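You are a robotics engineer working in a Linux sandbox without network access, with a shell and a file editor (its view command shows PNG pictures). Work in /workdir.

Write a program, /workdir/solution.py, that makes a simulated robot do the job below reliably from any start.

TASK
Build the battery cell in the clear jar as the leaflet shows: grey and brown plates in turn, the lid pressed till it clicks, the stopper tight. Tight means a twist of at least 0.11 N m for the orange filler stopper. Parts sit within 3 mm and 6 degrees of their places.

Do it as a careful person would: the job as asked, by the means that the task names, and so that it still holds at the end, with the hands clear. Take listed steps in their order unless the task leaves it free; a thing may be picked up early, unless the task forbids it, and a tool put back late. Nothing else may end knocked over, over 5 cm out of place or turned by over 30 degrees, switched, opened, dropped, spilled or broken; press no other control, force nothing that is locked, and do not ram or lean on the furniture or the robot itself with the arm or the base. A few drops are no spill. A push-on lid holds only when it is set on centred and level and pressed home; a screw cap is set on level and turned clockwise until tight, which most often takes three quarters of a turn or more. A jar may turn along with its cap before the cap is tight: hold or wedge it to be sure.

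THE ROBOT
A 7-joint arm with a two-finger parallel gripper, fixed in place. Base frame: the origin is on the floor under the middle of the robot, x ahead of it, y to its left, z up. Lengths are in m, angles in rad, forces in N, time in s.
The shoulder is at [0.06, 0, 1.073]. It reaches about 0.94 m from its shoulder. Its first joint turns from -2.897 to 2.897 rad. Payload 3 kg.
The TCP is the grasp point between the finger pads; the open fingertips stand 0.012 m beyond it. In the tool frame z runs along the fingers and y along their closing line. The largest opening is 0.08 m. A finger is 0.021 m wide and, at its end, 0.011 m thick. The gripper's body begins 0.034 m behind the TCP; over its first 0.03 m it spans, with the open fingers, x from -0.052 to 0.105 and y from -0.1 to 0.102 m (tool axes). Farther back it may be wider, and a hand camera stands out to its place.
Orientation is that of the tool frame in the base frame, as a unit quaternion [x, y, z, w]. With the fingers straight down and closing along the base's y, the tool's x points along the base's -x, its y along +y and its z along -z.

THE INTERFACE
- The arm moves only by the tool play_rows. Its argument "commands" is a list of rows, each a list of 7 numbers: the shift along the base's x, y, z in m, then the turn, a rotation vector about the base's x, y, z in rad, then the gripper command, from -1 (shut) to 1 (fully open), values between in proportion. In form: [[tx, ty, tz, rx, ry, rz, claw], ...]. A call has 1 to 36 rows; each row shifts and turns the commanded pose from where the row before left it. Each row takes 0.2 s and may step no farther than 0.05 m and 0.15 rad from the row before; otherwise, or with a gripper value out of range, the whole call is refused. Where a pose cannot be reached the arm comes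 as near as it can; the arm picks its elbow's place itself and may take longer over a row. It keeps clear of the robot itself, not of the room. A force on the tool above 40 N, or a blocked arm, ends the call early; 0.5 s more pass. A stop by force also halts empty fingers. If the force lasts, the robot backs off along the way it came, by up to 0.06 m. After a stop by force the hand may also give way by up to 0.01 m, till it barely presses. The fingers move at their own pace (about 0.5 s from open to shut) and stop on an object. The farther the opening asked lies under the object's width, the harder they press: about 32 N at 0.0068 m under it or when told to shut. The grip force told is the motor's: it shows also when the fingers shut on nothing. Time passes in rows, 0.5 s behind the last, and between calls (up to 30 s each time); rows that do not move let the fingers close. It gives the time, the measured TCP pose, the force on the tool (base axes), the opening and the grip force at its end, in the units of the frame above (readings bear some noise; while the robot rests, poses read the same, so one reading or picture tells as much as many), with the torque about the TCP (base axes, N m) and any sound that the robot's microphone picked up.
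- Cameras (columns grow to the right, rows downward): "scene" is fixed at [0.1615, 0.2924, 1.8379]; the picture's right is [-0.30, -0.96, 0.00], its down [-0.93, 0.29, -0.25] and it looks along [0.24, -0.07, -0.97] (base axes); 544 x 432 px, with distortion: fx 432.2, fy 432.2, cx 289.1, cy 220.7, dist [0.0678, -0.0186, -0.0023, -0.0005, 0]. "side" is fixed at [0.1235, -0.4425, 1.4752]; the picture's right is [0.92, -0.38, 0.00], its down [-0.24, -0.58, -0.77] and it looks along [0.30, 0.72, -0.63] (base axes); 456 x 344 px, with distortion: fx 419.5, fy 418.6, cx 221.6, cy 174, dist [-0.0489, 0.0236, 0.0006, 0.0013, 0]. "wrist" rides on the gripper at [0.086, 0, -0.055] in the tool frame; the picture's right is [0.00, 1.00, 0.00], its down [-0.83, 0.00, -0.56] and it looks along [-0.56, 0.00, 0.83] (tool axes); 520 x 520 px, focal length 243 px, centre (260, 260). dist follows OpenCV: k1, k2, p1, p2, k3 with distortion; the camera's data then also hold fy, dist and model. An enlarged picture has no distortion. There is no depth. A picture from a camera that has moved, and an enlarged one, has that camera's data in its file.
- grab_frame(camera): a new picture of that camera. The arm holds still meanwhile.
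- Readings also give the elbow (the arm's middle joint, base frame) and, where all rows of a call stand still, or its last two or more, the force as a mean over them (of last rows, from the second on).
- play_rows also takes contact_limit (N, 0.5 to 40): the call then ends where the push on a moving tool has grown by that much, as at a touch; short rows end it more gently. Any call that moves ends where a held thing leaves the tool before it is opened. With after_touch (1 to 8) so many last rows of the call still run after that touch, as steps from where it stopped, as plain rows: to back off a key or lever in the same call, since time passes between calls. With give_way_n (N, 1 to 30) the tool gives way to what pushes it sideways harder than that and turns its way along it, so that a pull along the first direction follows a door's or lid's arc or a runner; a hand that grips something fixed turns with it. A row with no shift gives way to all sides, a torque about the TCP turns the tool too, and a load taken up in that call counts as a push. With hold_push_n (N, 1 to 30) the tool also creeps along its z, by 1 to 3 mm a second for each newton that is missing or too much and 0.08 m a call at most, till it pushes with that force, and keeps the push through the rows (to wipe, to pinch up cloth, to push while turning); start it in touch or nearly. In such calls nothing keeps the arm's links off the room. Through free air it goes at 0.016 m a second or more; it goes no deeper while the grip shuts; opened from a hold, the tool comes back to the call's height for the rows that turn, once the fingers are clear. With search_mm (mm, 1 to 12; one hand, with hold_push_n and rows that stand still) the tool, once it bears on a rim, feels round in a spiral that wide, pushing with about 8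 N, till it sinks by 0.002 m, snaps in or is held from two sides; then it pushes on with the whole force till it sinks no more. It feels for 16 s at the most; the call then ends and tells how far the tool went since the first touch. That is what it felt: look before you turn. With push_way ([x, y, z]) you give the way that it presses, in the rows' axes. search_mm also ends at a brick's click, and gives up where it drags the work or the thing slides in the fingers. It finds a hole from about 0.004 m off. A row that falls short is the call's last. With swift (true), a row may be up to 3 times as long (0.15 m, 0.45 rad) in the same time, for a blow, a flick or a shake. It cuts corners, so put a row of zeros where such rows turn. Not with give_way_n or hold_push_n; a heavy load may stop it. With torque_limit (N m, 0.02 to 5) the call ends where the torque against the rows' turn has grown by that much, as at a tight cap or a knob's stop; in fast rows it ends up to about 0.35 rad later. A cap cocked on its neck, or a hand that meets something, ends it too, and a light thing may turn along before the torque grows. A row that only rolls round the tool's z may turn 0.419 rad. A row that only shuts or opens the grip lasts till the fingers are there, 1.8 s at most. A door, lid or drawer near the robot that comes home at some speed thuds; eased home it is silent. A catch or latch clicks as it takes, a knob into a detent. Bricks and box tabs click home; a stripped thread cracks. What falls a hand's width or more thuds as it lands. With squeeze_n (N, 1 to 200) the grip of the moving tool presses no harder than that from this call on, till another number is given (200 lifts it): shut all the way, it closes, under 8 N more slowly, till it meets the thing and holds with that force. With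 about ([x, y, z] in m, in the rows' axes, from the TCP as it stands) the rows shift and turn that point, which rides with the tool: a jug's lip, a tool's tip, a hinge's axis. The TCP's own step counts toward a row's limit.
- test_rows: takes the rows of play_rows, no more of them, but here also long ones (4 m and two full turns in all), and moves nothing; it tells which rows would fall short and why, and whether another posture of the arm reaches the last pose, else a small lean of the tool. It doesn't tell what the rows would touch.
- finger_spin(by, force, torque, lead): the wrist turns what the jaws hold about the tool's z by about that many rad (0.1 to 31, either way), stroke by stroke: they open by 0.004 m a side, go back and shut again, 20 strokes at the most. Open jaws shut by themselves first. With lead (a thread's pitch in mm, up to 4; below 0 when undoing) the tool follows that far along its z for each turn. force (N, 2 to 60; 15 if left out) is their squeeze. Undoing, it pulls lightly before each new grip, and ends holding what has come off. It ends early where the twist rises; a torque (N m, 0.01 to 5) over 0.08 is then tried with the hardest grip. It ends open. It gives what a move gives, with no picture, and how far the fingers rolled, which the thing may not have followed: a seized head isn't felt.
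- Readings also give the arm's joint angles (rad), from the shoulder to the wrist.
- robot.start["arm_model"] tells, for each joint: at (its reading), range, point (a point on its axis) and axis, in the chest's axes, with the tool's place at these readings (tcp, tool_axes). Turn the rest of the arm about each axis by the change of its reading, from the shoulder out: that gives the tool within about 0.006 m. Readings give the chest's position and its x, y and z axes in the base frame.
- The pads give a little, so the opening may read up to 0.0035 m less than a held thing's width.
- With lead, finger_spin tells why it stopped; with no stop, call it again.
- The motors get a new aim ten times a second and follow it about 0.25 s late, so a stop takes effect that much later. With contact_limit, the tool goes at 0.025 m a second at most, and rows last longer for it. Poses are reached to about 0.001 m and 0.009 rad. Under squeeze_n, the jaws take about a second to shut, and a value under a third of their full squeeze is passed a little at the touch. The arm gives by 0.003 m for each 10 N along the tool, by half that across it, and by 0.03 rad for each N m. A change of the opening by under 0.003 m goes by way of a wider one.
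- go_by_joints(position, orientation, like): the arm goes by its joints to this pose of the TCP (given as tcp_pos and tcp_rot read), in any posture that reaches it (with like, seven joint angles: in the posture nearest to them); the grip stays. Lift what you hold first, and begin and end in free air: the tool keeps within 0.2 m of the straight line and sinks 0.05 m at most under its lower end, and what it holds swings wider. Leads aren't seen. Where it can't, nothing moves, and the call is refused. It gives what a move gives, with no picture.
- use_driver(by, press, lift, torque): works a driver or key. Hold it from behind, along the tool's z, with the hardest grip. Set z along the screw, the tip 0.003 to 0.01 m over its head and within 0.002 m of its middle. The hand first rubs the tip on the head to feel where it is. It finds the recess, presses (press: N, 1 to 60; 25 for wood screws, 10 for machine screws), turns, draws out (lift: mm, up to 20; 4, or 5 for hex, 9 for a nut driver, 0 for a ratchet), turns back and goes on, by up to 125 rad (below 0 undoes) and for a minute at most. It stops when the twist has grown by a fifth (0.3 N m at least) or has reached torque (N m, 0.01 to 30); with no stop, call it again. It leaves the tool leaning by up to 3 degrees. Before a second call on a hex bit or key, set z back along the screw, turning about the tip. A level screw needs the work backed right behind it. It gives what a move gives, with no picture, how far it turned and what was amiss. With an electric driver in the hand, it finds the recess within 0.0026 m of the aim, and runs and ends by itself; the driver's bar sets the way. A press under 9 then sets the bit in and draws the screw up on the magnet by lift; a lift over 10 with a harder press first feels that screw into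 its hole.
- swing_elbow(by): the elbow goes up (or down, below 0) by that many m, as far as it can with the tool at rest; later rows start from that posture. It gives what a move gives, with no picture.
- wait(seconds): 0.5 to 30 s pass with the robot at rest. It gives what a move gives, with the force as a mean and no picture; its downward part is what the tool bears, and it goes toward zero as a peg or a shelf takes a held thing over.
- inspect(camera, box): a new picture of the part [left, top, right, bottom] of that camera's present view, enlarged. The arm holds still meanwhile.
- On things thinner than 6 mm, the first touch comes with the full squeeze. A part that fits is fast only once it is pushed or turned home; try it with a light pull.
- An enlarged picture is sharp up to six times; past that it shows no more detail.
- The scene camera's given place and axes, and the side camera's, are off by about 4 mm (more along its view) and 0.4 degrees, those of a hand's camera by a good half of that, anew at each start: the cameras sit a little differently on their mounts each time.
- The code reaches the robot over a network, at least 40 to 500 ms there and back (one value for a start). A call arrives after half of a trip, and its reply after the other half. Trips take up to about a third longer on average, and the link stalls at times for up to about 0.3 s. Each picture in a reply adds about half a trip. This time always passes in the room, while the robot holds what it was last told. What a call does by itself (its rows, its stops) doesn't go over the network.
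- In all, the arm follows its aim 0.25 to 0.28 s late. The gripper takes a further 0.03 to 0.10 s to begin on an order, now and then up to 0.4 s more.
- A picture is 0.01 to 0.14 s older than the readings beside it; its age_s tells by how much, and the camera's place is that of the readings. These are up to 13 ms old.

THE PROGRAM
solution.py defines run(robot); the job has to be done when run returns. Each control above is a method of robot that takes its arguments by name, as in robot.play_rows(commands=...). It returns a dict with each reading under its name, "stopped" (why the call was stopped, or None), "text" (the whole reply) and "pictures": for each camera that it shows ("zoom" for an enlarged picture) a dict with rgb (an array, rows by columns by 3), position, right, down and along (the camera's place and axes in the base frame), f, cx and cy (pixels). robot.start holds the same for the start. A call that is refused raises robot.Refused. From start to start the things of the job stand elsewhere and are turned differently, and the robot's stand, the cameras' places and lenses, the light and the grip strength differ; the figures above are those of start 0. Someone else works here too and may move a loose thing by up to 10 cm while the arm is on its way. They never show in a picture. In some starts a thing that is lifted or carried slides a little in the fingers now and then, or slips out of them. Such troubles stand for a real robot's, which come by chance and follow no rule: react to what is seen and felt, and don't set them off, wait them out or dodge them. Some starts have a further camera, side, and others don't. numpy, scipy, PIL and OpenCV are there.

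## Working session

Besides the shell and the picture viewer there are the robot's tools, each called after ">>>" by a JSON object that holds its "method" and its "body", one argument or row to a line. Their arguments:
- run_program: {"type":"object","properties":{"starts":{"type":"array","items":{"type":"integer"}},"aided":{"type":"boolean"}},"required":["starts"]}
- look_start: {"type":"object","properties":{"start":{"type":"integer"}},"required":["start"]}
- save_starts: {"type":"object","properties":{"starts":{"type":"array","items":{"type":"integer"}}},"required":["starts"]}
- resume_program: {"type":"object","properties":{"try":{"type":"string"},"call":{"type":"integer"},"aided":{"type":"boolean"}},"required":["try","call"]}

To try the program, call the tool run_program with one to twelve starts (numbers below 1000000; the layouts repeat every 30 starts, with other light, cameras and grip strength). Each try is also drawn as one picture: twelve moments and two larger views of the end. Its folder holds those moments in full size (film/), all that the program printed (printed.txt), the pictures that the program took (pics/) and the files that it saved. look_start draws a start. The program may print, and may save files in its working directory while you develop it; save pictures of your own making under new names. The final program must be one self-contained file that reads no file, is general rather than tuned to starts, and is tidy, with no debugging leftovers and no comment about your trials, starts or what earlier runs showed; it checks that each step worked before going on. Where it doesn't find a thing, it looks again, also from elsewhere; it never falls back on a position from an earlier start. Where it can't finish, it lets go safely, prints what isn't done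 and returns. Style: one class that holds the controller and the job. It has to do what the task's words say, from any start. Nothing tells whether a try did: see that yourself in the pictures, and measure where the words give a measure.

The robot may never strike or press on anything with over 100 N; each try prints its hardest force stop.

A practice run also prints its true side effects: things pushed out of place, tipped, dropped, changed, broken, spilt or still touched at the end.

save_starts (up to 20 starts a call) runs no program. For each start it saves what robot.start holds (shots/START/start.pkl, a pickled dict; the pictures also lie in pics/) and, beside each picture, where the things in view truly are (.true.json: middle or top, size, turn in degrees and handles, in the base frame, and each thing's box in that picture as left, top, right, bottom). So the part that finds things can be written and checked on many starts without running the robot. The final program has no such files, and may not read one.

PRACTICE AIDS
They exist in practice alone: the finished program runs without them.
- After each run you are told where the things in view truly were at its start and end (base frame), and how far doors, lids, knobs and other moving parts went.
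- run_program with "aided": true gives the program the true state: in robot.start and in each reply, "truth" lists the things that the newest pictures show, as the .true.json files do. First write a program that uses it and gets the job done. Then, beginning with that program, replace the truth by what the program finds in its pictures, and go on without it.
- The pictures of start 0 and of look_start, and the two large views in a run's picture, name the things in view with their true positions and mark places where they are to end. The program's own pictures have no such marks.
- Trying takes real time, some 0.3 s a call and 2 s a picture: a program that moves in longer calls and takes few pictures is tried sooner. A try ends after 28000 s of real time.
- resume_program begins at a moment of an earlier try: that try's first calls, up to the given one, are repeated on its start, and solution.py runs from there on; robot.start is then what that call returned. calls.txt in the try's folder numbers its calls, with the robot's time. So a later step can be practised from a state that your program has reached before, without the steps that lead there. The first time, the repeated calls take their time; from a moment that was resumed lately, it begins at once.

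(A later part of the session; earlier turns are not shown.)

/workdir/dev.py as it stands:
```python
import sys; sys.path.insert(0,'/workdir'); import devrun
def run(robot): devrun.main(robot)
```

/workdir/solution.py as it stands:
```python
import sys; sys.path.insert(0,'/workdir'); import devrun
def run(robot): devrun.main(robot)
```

>>> {"method": "run_program", "body": {
  "starts": [112,142,172,202,244,255,259,51,55,56,256,240]
}}

```text
start 112: the program ran to its end; ended at 607 s after 270 calls; force stops 0; side effects: none; picture: runs/051_start112/film.png
truly, at the start (base frame, m): grey negative plate middle [0.064, 0.541, 0.794], turned -56.0 degrees; grey negative plate middle [0.097, 0.563, 0.794], turned -56.0 degrees; grey negative plate middle [0.131, 0.586, 0.794], turned -56.0 degrees; grey negative plate middle [0.164, 0.608, 0.794], turned -56.0 degrees; grey negative plate middle [0.197, 0.63, 0.794], turned -56.0 degrees; long post strap middle [0.285, 0.735, 0.758], turned -68.0 degrees; brown positive plate middle [0.432, 0.198, 0.794], turned -57.0 degrees; brown positive plate middle [0.466, 0.22, 0.794], turned -57.0 degrees; brown positive plate middle [0.499, 0.242, 0.794], turned -57.0 degrees; brown positive plate middle [0.532, 0.265, 0.794], turned -57.0 degrees; short post strap middle [0.578, 0.416, 0.758], turned -89.0 degrees; black cell lid middle [0.36, 0.646, 0.767], turned 46.0 degrees; orange filler stopper middle [0.277, 0.549, 0.754], turned -75.0 degrees; brown plate board middle [0.482, 0.231, 0.753], turned -57.0 degrees
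truly, at the end (base frame, m): grey negative plate middle [0.348, 0.489, 0.808], turned -45.0 degrees; grey negative plate middle [0.337, 0.477, 0.808], turned -45.0 degrees; grey negative plate middle [0.326, 0.466, 0.808], turned -45.0 degrees; grey negative plate middle [0.315, 0.454, 0.808], turned -45.0 degrees; grey negative plate middle [0.303, 0.443, 0.808], turned -45.0 degrees; long post strap middle [0.309, 0.484, 0.867], turned -45.0 degrees; brown positive plate middle [0.343, 0.483, 0.808], turned -45.0 degrees; brown positive plate middle [0.331, 0.472, 0.808], turned -45.0 degrees; brown positive plate middle [0.32, 0.46, 0.808], turned -45.0 degrees; brown positive plate middle [0.309, 0.449, 0.808], turned -45.0 degrees; short post strap middle [0.343, 0.448, 0.867], turned -46.0 degrees; black cell lid middle [0.326, 0.466, 0.853], turned -45.0 degrees; orange filler stopper middle [0.326, 0.466, 0.887], turned 148.0 degrees; clear cell jar middle [0.326, 0.466, 0.792], turned -45.0 degrees

start 142: the program ran to its end; ended at 625 s after 292 calls; force stops 0; side effects: none; picture: runs/051_start142/film.png
truly, at the start (base frame, m): grey negative plate middle [0.064, 0.541, 0.794], turned -56.0 degrees; grey negative plate middle [0.097, 0.563, 0.794], turned -56.0 degrees; grey negative plate middle [0.131, 0.586, 0.794], turned -56.0 degrees; grey negative plate middle [0.164, 0.608, 0.794], turned -56.0 degrees; grey negative plate middle [0.197, 0.63, 0.794], turned -56.0 degrees; long post strap middle [0.285, 0.735, 0.758], turned -68.0 degrees; brown positive plate middle [0.432, 0.198, 0.794], turned -57.0 degrees; brown positive plate middle [0.466, 0.22, 0.794], turned -57.0 degrees; brown positive plate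 middle [0.499, 0.242, 0.794], turned -57.0 degrees; brown positive plate middle [0.532, 0.265, 0.794], turned -57.0 degrees; short post strap middle [0.578, 0.416, 0.758], turned -89.0 degrees; black cell lid middle [0.36, 0.646, 0.767], turned 46.0 degrees; orange filler stopper middle [0.277, 0.549, 0.754], turned -75.0 degrees; grey plate board middle [0.131, 0.586, 0.753], turned -56.0 degrees; clear cell jar middle [0.325, 0.467, 0.792], turned -45.0 degrees
truly, at the end (base frame, m): grey negative plate middle [0.349, 0.488, 0.808], turned -45.0 degrees; grey negative plate middle [0.337, 0.477, 0.808], turned -45.0 degrees; grey negative plate middle [0.326, 0.466, 0.808], turned -45.0 degrees; grey negative plate middle [0.314, 0.455, 0.808], turned -45.0 degrees; grey negative plate middle [0.303, 0.443, 0.808], turned -45.0 degrees; long post strap middle [0.308, 0.483, 0.867], turned -45.0 degrees; brown positive plate middle [0.343, 0.483, 0.808], turned -45.0 degrees; brown positive plate middle [0.332, 0.472, 0.808], turned -45.0 degrees; brown positive plate middle [0.321, 0.46, 0.808], turned -45.0 degrees; brown positive plate middle [0.309, 0.449, 0.808], turned -45.0 degrees; short post strap middle [0.344, 0.448, 0.867], turned -46.0 degrees; black cell lid middle [0.326, 0.466, 0.854], turned -45.0 degrees; orange filler stopper middle [0.326, 0.466, 0.887], turned 137.0 degrees; clear cell jar middle [0.326, 0.466, 0.792], turned -45.0 degrees

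start 172: the program ran to its end; ended at 655 s after 271 calls; force stops 0; side effects: none; picture: runs/051_start172/film.png
truly, at the start (base frame, m): grey negative plate middle [0.064, 0.541, 0.794], turned -56.0 degrees; grey negative plate middle [0.097, 0.563, 0.794], turned -56.0 degrees; grey negative plate middle [0.131, 0.586, 0.794], turned -56.0 degrees; grey negative plate middle [0.164, 0.608, 0.794], turned -56.0 degrees; grey negative plate middle [0.197, 0.63, 0.794], turned -56.0 degrees; long post strap middle [0.285, 0.735, 0.758], turned -68.0 degrees; brown positive plate middle [0.432, 0.198, 0.794], turned -57.0 degrees; brown positive plate middle [0.466, 0.22, 0.794], turned -57.0 degrees; brown positive plate middle [0.499, 0.242, 0.794], turned -57.0 degrees; brown positive plate middle [0.532, 0.265, 0.794], turned -57.0 degrees; short post strap middle [0.578, 0.416, 0.758], turned -89.0 degrees; black cell lid middle [0.36, 0.646, 0.767], turned 46.0 degrees; orange filler stopper middle [0.277, 0.549, 0.754], turned -75.0 degrees; brown plate board middle [0.482, 0.231, 0.753], turned -57.0 degrees; clear cell jar middle [0.325, 0.467, 0.792], turned -45.0 degrees; vent rest middle [0.484, 0.513, 0.748], turned -45.0 degrees
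truly, at the end (base frame, m): grey negative plate middle [0.347, 0.49, 0.808], turned -45.0 degrees; grey negative plate middle [0.336, 0.478, 0.808], turned -45.0 degrees; grey negative plate middle [0.325, 0.467, 0.808], turned -45.0 degrees; grey negative plate middle [0.314, 0.455, 0.808], turned -45.0 degrees; grey negative plate middle [0.302, 0.444, 0.808], turned -45.0 degrees; long post strap middle [0.307, 0.484, 0.867], turned -45.0 degrees; brown positive plate middle [0.342, 0.484, 0.808], turned -45.0 degrees; brown positive plate middle [0.33, 0.473, 0.808], turned -45.0 degrees; brown positive plate middle [0.319, 0.461, 0.808], turned -45.0 degrees; brown positive plate middle [0.307, 0.45, 0.808], turned -45.0 degrees; short post strap middle [0.342, 0.449, 0.867], turned -45.0 degrees; black cell lid middle [0.325, 0.466, 0.854], turned -45.0 degrees; orange filler stopper middle [0.325, 0.466, 0.887], turned 132.0 degrees; clear cell jar middle [0.325, 0.467, 0.792], turned -45.0 degrees

start 202: the program ran to its end; ended at 627 s after 292 calls; force stops 0; side effects: none; picture: runs/051_start202/film.png
truly, at the start (base frame, m): grey negative plate middle [0.064, 0.541, 0.794], turned -56.0 degrees; grey negative plate middle [0.097, 0.563, 0.794], turned -56.0 degrees; grey negative plate middle [0.131, 0.586, 0.794], turned -56.0 degrees; grey negative plate middle [0.164, 0.608, 0.794], turned -56.0 degrees; grey negative plate middle [0.197, 0.63, 0.794], turned -56.0 degrees; long post strap middle [0.285, 0.735, 0.758], turned -68.0 degrees; brown positive plate middle [0.432, 0.198, 0.794], turned -57.0 degrees; brown positive plate middle [0.466, 0.22, 0.794], turned -57.0 degrees; brown positive plate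 middle [0.499, 0.242, 0.794], turned -57.0 degrees; brown positive plate middle [0.532, 0.265, 0.794], turned -57.0 degrees; short post strap middle [0.578, 0.416, 0.758], turned -89.0 degrees; black cell lid middle [0.36, 0.646, 0.767], turned 46.0 degrees; orange filler stopper middle [0.277, 0.549, 0.754], turned -75.0 degrees; clear cell jar middle [0.325, 0.467, 0.792], turned -45.0 degrees; brown plate board middle [0.482, 0.231, 0.753], turned -57.0 degrees; vent rest middle [0.484, 0.513, 0.748], turned -45.0 degrees
truly, at the end (base frame, m): grey negative plate middle [0.348, 0.489, 0.808], turned -46.0 degrees; grey negative plate middle [0.337, 0.478, 0.808], turned -46.0 degrees; grey negative plate middle [0.326, 0.467, 0.808], turned -46.0 degrees; grey negative plate middle [0.314, 0.456, 0.808], turned -46.0 degrees; grey negative plate middle [0.303, 0.445, 0.808], turned -46.0 degrees; long post strap middle [0.309, 0.485, 0.867], turned -45.0 degrees; brown positive plate middle [0.343, 0.484, 0.808], turned -45.0 degrees; brown positive plate middle [0.331, 0.473, 0.808], turned -45.0 degrees; brown positive plate middle [0.319, 0.462, 0.808], turned -45.0 degrees; brown positive plate middle [0.308, 0.45, 0.808], turned -45.0 degrees; short post strap middle [0.343, 0.45, 0.867], turned -46.0 degrees; black cell lid middle [0.326, 0.467, 0.854], turned -46.0 degrees; orange filler stopper middle [0.326, 0.467, 0.887], turned 122.0 degrees; clear cell jar middle [0.325, 0.467, 0.792], turned -46.0 degrees

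start 244: the program ran to its end; ended at 597 s after 278 calls; force stops 0; side effects: none; picture: runs/051_start244/film.png
truly, at the start (base frame, m): grey negative plate middle [0.44, 0.471, 0.794], turned -91.0 degrees; grey negative plate middle [0.48, 0.47, 0.794], turned -91.0 degrees; grey negative plate middle [0.52, 0.469, 0.794], turned -91.0 degrees; grey negative plate middle [0.559, 0.468, 0.794], turned -91.0 degrees; grey negative plate middle [0.599, 0.467, 0.794], turned -91.0 degrees; long post strap middle [0.71, 0.469, 0.758], turned 74.0 degrees; brown positive plate middle [0.521, -0.019, 0.794], turned -88.0 degrees; brown positive plate middle [0.561, -0.018, 0.794], turned -88.0 degrees; brown positive plate middle [0.601, -0.016, 0.794], turned -88.0 degrees; brown positive plate middle [0.641, -0.015, 0.794], turned -88.0 degrees; short post strap middle [0.367, 0.091, 0.758], turned 15.0 degrees; black cell lid middle [0.702, 0.282, 0.767], turned -127.0 degrees; orange filler stopper middle [0.461, 0.155, 0.754], turned 65.0 degrees; grey plate board middle [0.52, 0.469, 0.753], turned -91.0 degrees; clear cell jar middle [0.51, 0.25, 0.792], turned -90.0 degrees
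truly, at the end (base frame, m): grey negative plate middle [0.542, 0.25, 0.808], turned -90.0 degrees; grey negative plate middle [0.525, 0.251, 0.808], turned -90.0 degrees; grey negative plate middle [0.51, 0.25, 0.808], turned -90.0 degrees; grey negative plate middle [0.494, 0.251, 0.808], turned -90.0 degrees; grey negative plate middle [0.478, 0.251, 0.808], turned -90.0 degrees; long post strap middle [0.51, 0.276, 0.867], turned 90.0 degrees; brown positive plate middle [0.534, 0.251, 0.808], turned -90.0 degrees; brown positive plate middle [0.518, 0.251, 0.808], turned -90.0 degrees; brown positive plate middle [0.502, 0.251, 0.808], turned -90.0 degrees; brown positive plate middle [0.486, 0.251, 0.808], turned -90.0 degrees; short post strap middle [0.511, 0.226, 0.867], turned 90.0 degrees; black cell lid middle [0.51, 0.25, 0.854], turned -90.0 degrees; orange filler stopper middle [0.51, 0.25, 0.887], turned -4.0 degrees; clear cell jar middle [0.51, 0.25, 0.792], turned -90.0 degrees

start 255: the program ran to its end; ended at 637 s after 274 calls; force stops 0; side effects: none; picture: runs/051_start255/film.png
truly, at the start (base frame, m): grey negative plate middle [0.142, 0.73, 0.794], turned -53.0 degrees; grey negative plate middle [0.174, 0.753, 0.794], turned -53.0 degrees; grey negative plate middle [0.206, 0.777, 0.794], turned -53.0 degrees; grey negative plate middle [0.239, 0.801, 0.794], turned -53.0 degrees; grey negative plate middle [0.271, 0.825, 0.794], turned -53.0 degrees; long post strap middle [0.103, 0.6, 0.758], turned 49.0 degrees; brown positive plate middle [0.378, 0.33, 0.794], turned -21.0 degrees; brown positive plate middle [0.392, 0.368, 0.794], turned -21.0 degrees; brown positive plate middle [0.406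, 0.405, 0.794], turned -21.0 degrees; brown positive plate middle [0.421, 0.442, 0.794], turned -21.0 degrees; short post strap middle [0.588, 0.388, 0.758], turned -97.0 degrees; black cell lid middle [0.384, 0.734, 0.767], turned 139.0 degrees; orange filler stopper middle [0.228, 0.513, 0.754], turned 42.0 degrees; clear cell jar middle [0.29, 0.573, 0.792], turned -45.0 degrees; brown plate board middle [0.399, 0.386, 0.753], turned -21.0 degrees; grey plate board middle [0.206, 0.777, 0.753], turned -53.0 degrees
truly, at the end (base frame, m): grey negative plate middle [0.313, 0.594, 0.808], turned -45.0 degrees; grey negative plate middle [0.302, 0.583, 0.808], turned -45.0 degrees; grey negative plate middle [0.29, 0.572, 0.808], turned -45.0 degrees; grey negative plate middle [0.279, 0.561, 0.808], turned -45.0 degrees; grey negative plate middle [0.268, 0.55, 0.808], turned -45.0 degrees; long post strap middle [0.273, 0.589, 0.867], turned -45.0 degrees; brown positive plate middle [0.307, 0.589, 0.808], turned -45.0 degrees; brown positive plate middle [0.296, 0.578, 0.808], turned -45.0 degrees; brown positive plate middle [0.284, 0.567, 0.808], turned -45.0 degrees; brown positive plate middle [0.273, 0.556, 0.808], turned -45.0 degrees; short post strap middle [0.307, 0.555, 0.867], turned -46.0 degrees; black cell lid middle [0.29, 0.572, 0.854], turned -45.0 degrees; orange filler stopper middle [0.29, 0.572, 0.887], turned 136.0 degrees; clear cell jar middle [0.29, 0.572, 0.792], turned -45.0 degrees; brown plate board middle [0.399, 0.386, 0.753], turned -21.0 degrees

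start 259: the program ran to its end; ended at 589 s after 274 calls; force stops 0; side effects: none; picture: runs/051_start259/film.png
truly, at the start (base frame, m): grey negative plate middle [0.064, 0.667, 0.794], turned -65.0 degrees; grey negative plate middle [0.1, 0.684, 0.794], turned -65.0 degrees; grey negative plate middle [0.137, 0.701, 0.794], turned -65.0 degrees; grey negative plate middle [0.173, 0.718, 0.794], turned -65.0 degrees; grey negative plate middle [0.209, 0.734, 0.794], turned -65.0 degrees; long post strap middle [-0.032, 0.614, 0.758], turned -52.0 degrees; brown positive plate middle [0.36, 0.264, 0.794], turned -38.0 degrees; brown positive plate middle [0.385, 0.295, 0.794], turned -38.0 degrees; brown positive plate middle [0.409, 0.326, 0.794], turned -38.0 degrees; brown positive plate middle [0.434, 0.358, 0.794], turned -38.0 degrees; short post strap middle [0.546, 0.515, 0.758], turned 6.0 degrees; black cell lid middle [0.358, 0.675, 0.767], turned -41.0 degrees; orange filler stopper middle [0.378, 0.583, 0.754], turned -48.0 degrees; grey plate board middle [0.137, 0.701, 0.753], turned -65.0 degrees
truly, at the end (base frame, m): grey negative plate middle [0.312, 0.525, 0.808], turned -45.0 degrees; grey negative plate middle [0.301, 0.513, 0.808], turned -46.0 degrees; grey negative plate middle [0.289, 0.502, 0.808], turned -45.0 degrees; grey negative plate middle [0.278, 0.491, 0.808], turned -46.0 degrees; grey negative plate middle [0.266, 0.48, 0.808], turned -45.0 degrees; long post strap middle [0.271, 0.52, 0.867], turned -46.0 degrees; brown positive plate middle [0.307, 0.519, 0.808], turned -46.0 degrees; brown positive plate middle [0.295, 0.508, 0.808], turned -45.0 degrees; brown positive plate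 middle [0.283, 0.497, 0.808], turned -45.0 degrees; brown positive plate middle [0.272, 0.485, 0.808], turned -45.0 degrees; short post strap middle [0.307, 0.484, 0.867], turned -46.0 degrees; black cell lid middle [0.29, 0.502, 0.853], turned -45.0 degrees; orange filler stopper middle [0.29, 0.502, 0.887], turned -100.0 degrees; clear cell jar middle [0.29, 0.502, 0.792], turned -45.0 degrees; brown plate board middle [0.397, 0.31, 0.753], turned -38.0 degrees

start 51: the program ran to its end; ended at 584 s after 269 calls; force stops 0; side effects: none; picture: runs/051_start51/film.png
truly, at the start (base frame, m): grey negative plate middle [0.481, 0.519, 0.794], turned -109.0 degrees; grey negative plate middle [0.519, 0.506, 0.794], turned -109.0 degrees; grey negative plate middle [0.557, 0.493, 0.794], turned -109.0 degrees; grey negative plate middle [0.595, 0.481, 0.794], turned -109.0 degrees; grey negative plate middle [0.632, 0.468, 0.794], turned -109.0 degrees; long post strap middle [0.742, 0.553, 0.758], turned -33.0 degrees; brown positive plate middle [0.592, 0.06, 0.794], turned -75.0 degrees; brown positive plate middle [0.631, 0.07, 0.794], turned -75.0 degrees; brown positive plate middle [0.669, 0.08, 0.794], turned -75.0 degrees; brown positive plate middle [0.708, 0.09, 0.794], turned -75.0 degrees; short post strap middle [0.418, 0.027, 0.758], turned 167.0 degrees; black cell lid middle [0.747, 0.393, 0.767], turned 2.0 degrees; orange filler stopper middle [0.432, 0.288, 0.754], turned -141.0 degrees; brown plate board middle [0.65, 0.075, 0.753], turned -75.0 degrees
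truly, at the end (base frame, m): grey negative plate middle [0.591, 0.301, 0.808], turned -90.0 degrees; grey negative plate middle [0.576, 0.3, 0.808], turned -90.0 degrees; grey negative plate middle [0.56, 0.3, 0.808], turned -90.0 degrees; grey negative plate middle [0.544, 0.3, 0.808], turned -90.0 degrees; grey negative plate middle [0.528, 0.3, 0.808], turned -90.0 degrees; long post strap middle [0.56, 0.325, 0.867], turned 90.0 degrees; brown positive plate middle [0.583, 0.3, 0.808], turned -90.0 degrees; brown positive plate middle [0.567, 0.301, 0.808], turned -90.0 degrees; brown positive plate middle [0.552, 0.3, 0.808], turned -90.0 degrees; brown positive plate middle [0.535, 0.3, 0.808], turned -90.0 degrees; short post strap middle [0.56, 0.275, 0.867], turned -89.0 degrees; black cell lid middle [0.56, 0.3, 0.854], turned -90.0 degrees; orange filler stopper middle [0.56, 0.3, 0.887], turned -70.0 degrees; clear cell jar middle [0.56, 0.3, 0.792], turned -90.0 degrees

start 55: the program ran to its end; ended at 566 s after 279 calls; force stops 0; side effects: none; picture: runs/051_start55/film.png
truly, at the start (base frame, m): grey negative plate middle [0.151, 0.465, 0.794], turned -17.0 degrees; grey negative plate middle [0.163, 0.503, 0.794], turned -17.0 degrees; grey negative plate middle [0.175, 0.541, 0.794], turned -17.0 degrees; grey negative plate middle [0.187, 0.579, 0.794], turned -17.0 degrees; grey negative plate middle [0.199, 0.617, 0.794], turned -17.0 degrees; long post strap middle [0.097, 0.834, 0.758], turned 128.0 degrees; brown positive plate middle [0.464, 0.217, 0.794], turned -55.0 degrees; brown positive plate middle [0.497, 0.24, 0.794], turned -55.0 degrees; brown positive plate middle [0.529, 0.263, 0.794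], turned -55.0 degrees; brown positive plate middle [0.562, 0.286, 0.794], turned -55.0 degrees; short post strap middle [0.549, 0.43, 0.758], turned 96.0 degrees; black cell lid middle [0.374, 0.671, 0.767], turned 69.0 degrees; orange filler stopper middle [0.414, 0.544, 0.754], turned -104.0 degrees; clear cell jar middle [0.325, 0.467, 0.792], turned -45.0 degrees; grey plate board middle [0.175, 0.541, 0.753], turned -17.0 degrees; vent rest middle [0.484, 0.513, 0.748], turned -45.0 degrees
truly, at the end (base frame, m): grey negative plate middle [0.348, 0.489, 0.808], turned -45.0 degrees; grey negative plate middle [0.336, 0.478, 0.808], turned -45.0 degrees; grey negative plate middle [0.325, 0.467, 0.808], turned -45.0 degrees; grey negative plate middle [0.313, 0.456, 0.808], turned -45.0 degrees; grey negative plate middle [0.302, 0.444, 0.808], turned -45.0 degrees; long post strap middle [0.307, 0.485, 0.867], turned 135.0 degrees; brown positive plate middle [0.342, 0.484, 0.808], turned -45.0 degrees; brown positive plate middle [0.33, 0.473, 0.808], turned -45.0 degrees; brown positive plate middle [0.319, 0.462, 0.808], turned -45.0 degrees; brown positive plate middle [0.307, 0.45, 0.808], turned -45.0 degrees; short post strap middle [0.342, 0.45, 0.867], turned 135.0 degrees; black cell lid middle [0.325, 0.467, 0.854], turned -45.0 degrees; orange filler stopper middle [0.325, 0.467, 0.887], turned 161.0 degrees; clear cell jar middle [0.325, 0.467, 0.792], turned -45.0 degrees; grey plate board middle [0.175, 0.541, 0.753], turned -17.0 degrees

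start 56: the program ran to its end; ended at 582 s after 278 calls; force stops 0; side effects: none; picture: runs/051_start56/film.png
truly, at the start (base frame, m): grey negative plate middle [0.005, 0.695, 0.794], turned -29.0 degrees; grey negative plate middle [0.024, 0.73, 0.794], turned -29.0 degrees; grey negative plate middle [0.044, 0.765, 0.794], turned -29.0 degrees; grey negative plate middle [0.063, 0.8, 0.794], turned -29.0 degrees; grey negative plate middle [0.083, 0.835, 0.794], turned -29.0 degrees; long post strap middle [0.127, 0.676, 0.758], turned -63.0 degrees; brown positive plate middle [0.37, 0.452, 0.794], turned -76.0 degrees; brown positive plate middle [0.409, 0.461, 0.794], turned -76.0 degrees; brown positive plate middle [0.448, 0.471, 0.794], turned -76.0 degrees; brown positive plate middle [0.487, 0.481, 0.794], turned -76.0 degrees; short post strap middle [0.595, 0.308, 0.758], turned -20.0 degrees; black cell lid middle [0.292, 0.799, 0.767], turned 153.0 degrees; orange filler stopper middle [0.137, 0.575, 0.754], turned 179.0 degrees
truly, at the end (base frame, m): grey negative plate middle [0.277, 0.631, 0.808], turned -45.0 degrees; grey negative plate middle [0.266, 0.619, 0.808], turned -45.0 degrees; grey negative plate middle [0.254, 0.607, 0.808], turned -45.0 degrees; grey negative plate middle [0.243, 0.597, 0.808], turned -45.0 degrees; grey negative plate middle [0.232, 0.585, 0.808], turned -45.0 degrees; long post strap middle [0.237, 0.626, 0.867], turned -45.0 degrees; brown positive plate middle [0.271, 0.625, 0.808], turned -45.0 degrees; brown positive plate middle [0.26, 0.614, 0.808], turned -45.0 degrees; brown positive plate middle [0.248, 0.603, 0.808], turned -45.0 degrees; brown positive plate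 middle [0.237, 0.591, 0.808], turned -45.0 degrees; short post strap middle [0.271, 0.591, 0.867], turned -46.0 degrees; black cell lid middle [0.254, 0.608, 0.854], turned -45.0 degrees; orange filler stopper middle [0.254, 0.608, 0.887], turned -120.0 degrees; clear cell jar middle [0.254, 0.608, 0.792], turned -45.0 degrees

start 256: the program ran to its end; ended at 675 s after 284 calls; force stops 0; side effects: none; picture: runs/051_start256/film.png
truly, at the start (base frame, m): grey negative plate middle [0.079, 0.593, 0.794], turned -44.0 degrees; grey negative plate middle [0.107, 0.622, 0.794], turned -44.0 degrees; grey negative plate middle [0.135, 0.65, 0.794], turned -44.0 degrees; grey negative plate middle [0.163, 0.679, 0.794], turned -44.0 degrees; grey negative plate middle [0.191, 0.707, 0.794], turned -44.0 degrees; long post strap middle [0.186, 0.346, 0.758], turned 75.0 degrees; brown positive plate middle [0.431, 0.285, 0.794], turned -63.0 degrees; brown positive plate middle [0.467, 0.303, 0.794], turned -63.0 degrees; brown positive plate middle [0.502, 0.322, 0.794], turned -63.0 degrees; brown positive plate middle [0.538, 0.34, 0.794], turned -63.0 degrees; short post strap middle [0.548, 0.14, 0.758], turned 105.0 degrees; black cell lid middle [0.057, 0.825, 0.767], turned 170.0 degrees; orange filler stopper middle [0.345, 0.37, 0.76], turned 99.0 degrees; brown plate board middle [0.485, 0.312, 0.753], turned -63.0 degrees; clear cell jar middle [0.29, 0.431, 0.792], turned -45.0 degrees
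truly, at the end (base frame, m): grey negative plate middle [0.311, 0.454, 0.808], turned -45.0 degrees; grey negative plate middle [0.301, 0.443, 0.808], turned -45.0 degrees; grey negative plate middle [0.289, 0.431, 0.808], turned -45.0 degrees; grey negative plate middle [0.278, 0.42, 0.808], turned -45.0 degrees; grey negative plate middle [0.266, 0.409, 0.808], turned -45.0 degrees; long post strap middle [0.272, 0.45, 0.867], turned 135.0 degrees; brown positive plate middle [0.306, 0.449, 0.808], turned -45.0 degrees; brown positive plate middle [0.295, 0.437, 0.808], turned -45.0 degrees; brown positive plate middle [0.284, 0.425, 0.808], turned -45.0 degrees; brown positive plate middle [0.272, 0.414, 0.808], turned -45.0 degrees; short post strap middle [0.307, 0.414, 0.867], turned 135.0 degrees; black cell lid middle [0.289, 0.431, 0.854], turned -45.0 degrees; orange filler stopper middle [0.289, 0.431, 0.887], turned -55.0 degrees; clear cell jar middle [0.289, 0.431, 0.792], turned -45.0 degrees

start 240: the program ran to its end; ended at 623 s after 291 calls; force stops 0; side effects: none; picture: runs/051_start240/film.png
truly, at the start (base frame, m): grey negative plate middle [0.325, 0.494, 0.794], turned -107.0 degrees; grey negative plate middle [0.364, 0.482, 0.794], turned -107.0 degrees; grey negative plate middle [0.402, 0.47, 0.794], turned -107.0 degrees; grey negative plate middle [0.44, 0.458, 0.794], turned -107.0 degrees; grey negative plate middle [0.478, 0.446, 0.794], turned -107.0 degrees; long post strap middle [0.658, 0.623, 0.758], turned -113.0 degrees; brown positive plate middle [0.4, -0.024, 0.794], turned -104.0 degrees; brown positive plate middle [0.438, -0.034, 0.794], turned -104.0 degrees; brown positive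 plate middle [0.477, -0.044, 0.794], turned -104.0 degrees; brown positive plate middle [0.516, -0.054, 0.794], turned -104.0 degrees; short post strap middle [0.331, 0.217, 0.758], turned -96.0 degrees; black cell lid middle [0.742, 0.04, 0.767], turned 116.0 degrees; orange filler stopper middle [0.611, 0.173, 0.754], turned 15.0 degrees; clear cell jar middle [0.46, 0.25, 0.792], turned -90.0 degrees; grey plate board middle [0.402, 0.47, 0.753], turned -107.0 degrees
truly, at the end (base frame, m): grey negative plate middle [0.492, 0.25, 0.808], turned -90.0 degrees; grey negative plate middle [0.476, 0.25, 0.808], turned -90.0 degrees; grey negative plate middle [0.46, 0.25, 0.808], turned -90.0 degrees; grey negative plate middle [0.444, 0.25, 0.808], turned -90.0 degrees; grey negative plate middle [0.428, 0.251, 0.808], turned -90.0 degrees; long post strap middle [0.46, 0.275, 0.867], turned 89.0 degrees; brown positive plate middle [0.484, 0.25, 0.808], turned -90.0 degrees; brown positive plate middle [0.468, 0.25, 0.808], turned -90.0 degrees; brown positive plate middle [0.452, 0.251, 0.808], turned -90.0 degrees; brown positive plate middle [0.436, 0.25, 0.808], turned -90.0 degrees; short post strap middle [0.46, 0.225, 0.867], turned -91.0 degrees; black cell lid middle [0.46, 0.25, 0.854], turned -90.0 degrees; orange filler stopper middle [0.46, 0.25, 0.887], turned -125.0 degrees; clear cell jar middle [0.46, 0.25, 0.792], turned -90.0 degrees
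```

```bash
cd /workdir; cp final.py solution.py; cp final.py final_051.py; cp -r src /tmp/src_051; ./sm 051 100 16
```

```text
== 051_start112
[82|485] HEARD snap;[91|600] spin rose 12.165 [ 1.5  0.2 -0.4  2.3  0.2  0.7  0.4];[92|603] height 0.0469;The cell is built.;real 950 cpu 111 MB 311;
== 051_start142
[61|365] STOPPED stopped in row 5: the held thing left the tool; the commanded pose is now the measu;the grey plate 1 slipped out of the fingers.;[86|502] HEARD snap;[95|619] spin rose 11.886 [ 0.8  0.2  0.3  2.3 -0.1  0.6  0.5];[96|622] height 0.0478;The cell is built.;real 961 cpu 112 MB 293;
== 051_start172
[76|496] HEARD snap;[85|616] STOPPED it has come off its thread and is still held;[85|616] spin it has come off its thread and is still held 11.886 [ 0.7  0.2  0.3  2.3 -0.1  0.7  0.;[86|619] height 0.0473;[86|645] spin rose 0.035 [ 0.6  0.2  0.5  2.3 -0.2  0.7 -1.4];[87|648] height 0.0472;The cell is built.;real 986 cpu 108 MB 291;
== 051_start202
[78|446] HEARD snap;[87|545] STOPPED it has come off its thread and is still held;[87|545] HEARD pop;[87|545] spin it has come off its thread and is still held 10.297 [ 2.1  0.4 -1.   2.2  0.5  0.8  2.;[88|548] height 0.0498;[88|569] HEARD snap;[89|594] STOPPED it has come off its thread and is still held;[89|594] spin it has come off its thread and is still held 2.339 [ 1.2  0.2 -0.2  2.3  0.1  0.7 -0.3;[90|596] height 0.047;[90|619] spin rose 0.035 [ 1.1  0.2 -0.1  2.3  0.   0.7 -1.5];[91|622] height 0.0473;The cell is built.;real 963 cpu 112 MB 296;
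== 051_start240
[75|427] HEARD snap;the stopper is not where it was.;[95|618] spin rose 11.729 [ 0.2  0.1  0.3  2.5 -0.   0.6  0.5];[96|620] height 0.0477;The cell is built.;real 941 cpu 111 MB 306;
== 051_start244
the lid is not where it was.;[84|463] HEARD snap;[93|544] STOPPED it has come off its thread and is still held;[93|544] spin it has come off its thread and is still held 6.458 [ 0.1  0.2  0.4  2.3 -0.1  0.6 -1.3;[94|546] height 0.0507;[94|589] spin rose 6.964 [ 0.1  0.2  0.4  2.3 -0.1  0.6 -1.7];[95|592] height 0.0472;The cell is built.;real 917 cpu 90 MB 296;
== 051_start255
[83|512] HEARD snap;[92|629] spin rose 12.078 [ 0.9  0.4  0.3  2.  -0.2  0.8  0.5];[93|632] height 0.0475;The cell is built.;real 950 cpu 84 MB 292;
== 051_start256
[87|551] HEARD snap;[96|668] spin rose 11.711 [ 0.7  0.1  0.4  2.4 -0.1  0.6  0.6];[97|671] height 0.047;The cell is built.;real 968 cpu 110 MB 293;
== 051_start259
[76|421] HEARD snap;[85|506] STOPPED it has come off its thread and is still held;[85|506] spin it has come off its thread and is still held 1.484 [ 0.9  0.3  0.2  2.2 -0.1  0.7 -0.2;[86|509] height 0.0525;[86|525] STOPPED it has come off its thread and is still held;[86|525] spin it has come off its thread and is still held 3.316 [ 1.2  0.3 -0.   2.2  0.   0.7  1.8;[87|527] height 0.0511;[87|581] spin rose 7.4 [ 0.6  0.3  0.5  2.2 -0.2  0.7 -0.9];[88|583] height 0.0473;The cell is built.;real 959 cpu 92 MB 288;
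== 051_start51
[76|451] HEARD snap;[85|542] STOPPED it has come off its thread and is still held;[85|542] spin it has come off its thread and is still held 10.123 [ 1.1  0.4 -0.6  2.1  0.3  0.7  2.;[86|545] height 0.0482;[86|577] spin rose 2.269 [ 0.9  0.4 -0.4  2.1  0.2  0.7 -0.2];[87|580] height 0.0474;The cell is built.;real 912 cpu 81 MB 296;
== 051_start55
[49|275] STOPPED stopped in row 5: the held thing left the tool; the commanded pose is now the measu;the grey plate 2 slipped out of the fingers.;[85|451] HEARD snap;[94|560] spin rose 11.886 [ 0.8  0.2  0.3  2.3 -0.1  0.7  0.6];[95|563] height 0.0474;The cell is built.;real 914 cpu 84 MB 289;
== 051_start56
[76|430] HEARD snap;[85|497] STOPPED it has come off its thread and is still held;[85|497] spin it has come off its thread and is still held 3.84 [ 1.6  0.5 -0.4  1.9  0.2  0.8  2.1];[86|500] height 0.0515;[86|546] STOPPED it has come off its thread and is still held;[86|546] spin it has come off its thread and is still held 8.814 [ 1.3  0.5 -0.   1.9  0.   0.8  0.9;[87|548] height 0.0478;[87|574] spin rose 0.035 [ 0.9  0.5  0.4  1.9 -0.2  0.8 -1.4];[88|577] height 0.0474;The cell is built.;real 939 cpu 82 MB 296;
```

```bash
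cd /workdir; grep -l "HEARD.*pop" runs/0[2-5]*/log.txt; grep -l "spin " runs/0[2-5]*/log.txt | wc -l; grep -v "  cand\|find " runs/051_start202/log.txt | tail -32 | cut -c1-200; tail -22 runs/051_start202/calls.txt | cut -c1-200
```

```text
runs/020_start30/log.txt
runs/020_start37/log.txt
runs/020_start39/log.txt
runs/020_start42/log.txt
runs/020_start48/log.txt
runs/020_start49/log.txt
runs/021_start48/log.txt
runs/021_start49/log.txt
runs/022_start49/log.txt
runs/023_start31/log.txt
runs/023_start32/log.txt
runs/028_start74/log.txt
runs/029_start92/log.txt
runs/029_start99/log.txt
runs/035_start137/log.txt
runs/042_start161/log.txt
runs/042_start189/log.txt
runs/046_start82/log.txt
runs/051_start202/log.txt
126
[79|448] seated lid [ 0.1  0.3 -0.1 -0.2  0.2  0.1]
[82|459] plan stopper 9.89 (0.0286, array([ 0.1,  0.4, -0.9]), 'lid')
[83|476] confirm stopper 0.64 0.91 [ 0.3  0.4  0.9  0.5 -1.1  2.6]
[84|479] confirm stopper 0.62 0.89 [-0.1  0.8  0.6 -0.7  0.4  0.5]
[84|483] grip stopper 0.028 [-0.2 -0.5  0.3  0.1 -0.  -0.2]
[85|485] held stopper [0.63, 0.59] 0.77 [ 0.2  0.4 -0.1 -0.3 -0.   0. ]
[85|485] plan stopper 1.49 (0.028, array([ 0.1,  0.4, -0.9]), 'lid')
[86|495] held stopper [0.52, 0.39] 0.69 [-0.3  0.   0.2  0.2 -0.3 -0. ]
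[86|501] lower stopper 3 0.3 [ 0.2  0.1 -2.1] snap
[87|503] confirm stopper 0.51 0.87 [ 0.7  0.9 -0.4  0.6  0.2 -0.8]
[87|503] seated stopper [ 0.4  0.  -0.1  0.8  0.5 -0.5]
[87|545] STOPPED it has come off its thread and is still held
[87|545] HEARD pop
[87|545] spin it has come off its thread and is still held 10.297 [ 2.1  0.4 -1.   2.2  0.5  0.8  2.1]
[88|548] confirm stopper 0.82 0.96 [-0.4  0.9 -3.6  0.8 -1.  -0.1]
[88|548] seated stopper [-0.3  0.7 -3.7  1.6 -0.4 -0.6]
[88|548] height 0.0498
[88|569] HEARD snap
[88|569] press 15 0.8796 [-0.4  0.1 -0.3] snappopsnap
[89|571] confirm lid 0.65 0.79 [ 0.1 -0.   0.4  0.  -0.1 -0.2]
[89|594] STOPPED it has come off its thread and is still held
[89|594] spin it has come off its thread and is still held 2.339 [ 1.2  0.2 -0.2  2.3  0.1  0.7 -0.3]
[90|596] confirm stopper 0.8 0.97 [-0.4 -2.1 -2.3 -1.1  0.1  0.2]
[90|596] seated stopper [-0.7 -1.  -6.5  0.4 -0.2 -0.3]
[90|596] height 0.047
[90|619] STOPPED the twist at the wrist rose to the torque asked for
[90|619] spin the twist at the wrist rose to the torque asked for 0.035 [ 1.1  0.2 -0.1  2.3  0.   0.7 -1.5]
[91|622] confirm stopper 0.81 0.95 [ 1.2  0.7  0.3 -0.1  0.   0.2]
[91|622] seated stopper [ 0.5 -0.3 -6.2  0.3 -0.1 -0. ]
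[91|622] height 0.0473
The cell is built.
real 963 cpu 112 MB 296
271 574.9 s play_rows
272 575.9 s play_rows
273 578.2 s play_rows
274 579.3 s play_rows
275 580.3 s play_rows
276 593.9 s finger_spin
277 594.9 s play_rows
278 596.2 s play_rows
279 596.3 s inspect
280 600.3 s play_rows
281 601.3 s play_rows
282 602.3 s play_rows
283 603.3 s play_rows
284 605.5 s play_rows
285 606.5 s play_rows
286 607.5 s play_rows
287 618.8 s finger_spin
288 620.1 s play_rows
289 621.7 s play_rows
290 621.8 s inspect
291 622.9 s play_rows
292 626.9 s play_rows
```

```bash
cd /workdir; for r in 028_start74 029_start92 029_start99 035_start137 042_start161 042_start189 046_start82; do echo "== $r"; grep -v "  cand\|find " runs/$r/log.txt | grep -B1 -A2 "HEARD.*pop" | cut -c1-150; done; grep -h " spin " runs/0{28,29,30,34,35,36,43,51}_*/log.txt | awk '{print ($3=="it")?"off":($3=="the")?"rose":$3}' | sort | uniq -c
```

```text
== 028_start74
[91|600] STOPPED it has come off its thread and is still held
[91|600] HEARD pop
[91|600] spin it has come off its thread and is still held 7.156 [ 1.7  0.3 -0.6  2.2  0.3  0.7  2.1]
[91|601] HEARD snap
== 029_start92
[85|559] STOPPED it has come off its thread and is still held
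[85|559] HEARD pop
[85|559] spin it has come off its thread and is still held 6.632 [ 0.3 -0.   0.1  2.6  0.   0.6 -1.4]
[86|561] confirm stopper 0.82 0.97 [ 0.9 -1.8 -1.6 -2.9 -0.5  0.2]
== 029_start99
[82|484] STOPPED it has come off its thread and is still held
[82|484] HEARD pop
[82|484] spin it has come off its thread and is still held 6.981 [ 1.7  0.4 -0.6  2.   0.4  0.8  2.1]
[83|487] confirm stopper 0.74 0.94 [-0.7  1.5 -2.5 -0.1  0.2 -0.2]
== 035_start137
[84|459] held stopper [0.54, 0.47] 0.88 [ 0.4 -0.  -0.3 -0.1  0.1 -0. ]
[84|465] HEARD pop
[84|465] lower stopper 3 0.9 [-0.1 -0.1  0.2] snappop
[84|466] HEARD snap
== 042_start161
[111|627] STOPPED it has come off its thread and is still held
[111|627] HEARD pop
[111|627] spin it has come off its thread and is still held 3.316 [-0.6  0.1 -0.6  2.5  0.1  0.6  1.7]
[112|629] confirm stopper 0.75 0.88 [ 0.6 -0.3 -0.4 -0.4 -3.6  0.1]
== 042_start189
[123|703] STOPPED it has come off its thread and is still held
[123|703] HEARD pop
[123|703] spin it has come off its thread and is still held 6.981 [ 1.7  0.5 -0.6  2.   0.4  0.8  2.1]
[124|705] confirm stopper 0.73 0.91 [-0.9  1.4 -2.4 -0.2  0.2  0.1]
== 046_start82
[145|1015] drag stopper [228.8 512.1 784.2] [-73.2 -54.6  -0. ] [ 0.4  0.2 -0.9]
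[145|1039] HEARD pop
[145|1039] dragged [154.8 458.1 781.6] [-0.1  0.7  0.3]
Trying again, as the stopper can't be taken as it lies.
     65 off
     84 rose
```

```bash
cd /workdir; cp dev.py solution.py
```

```text
(no output)
```

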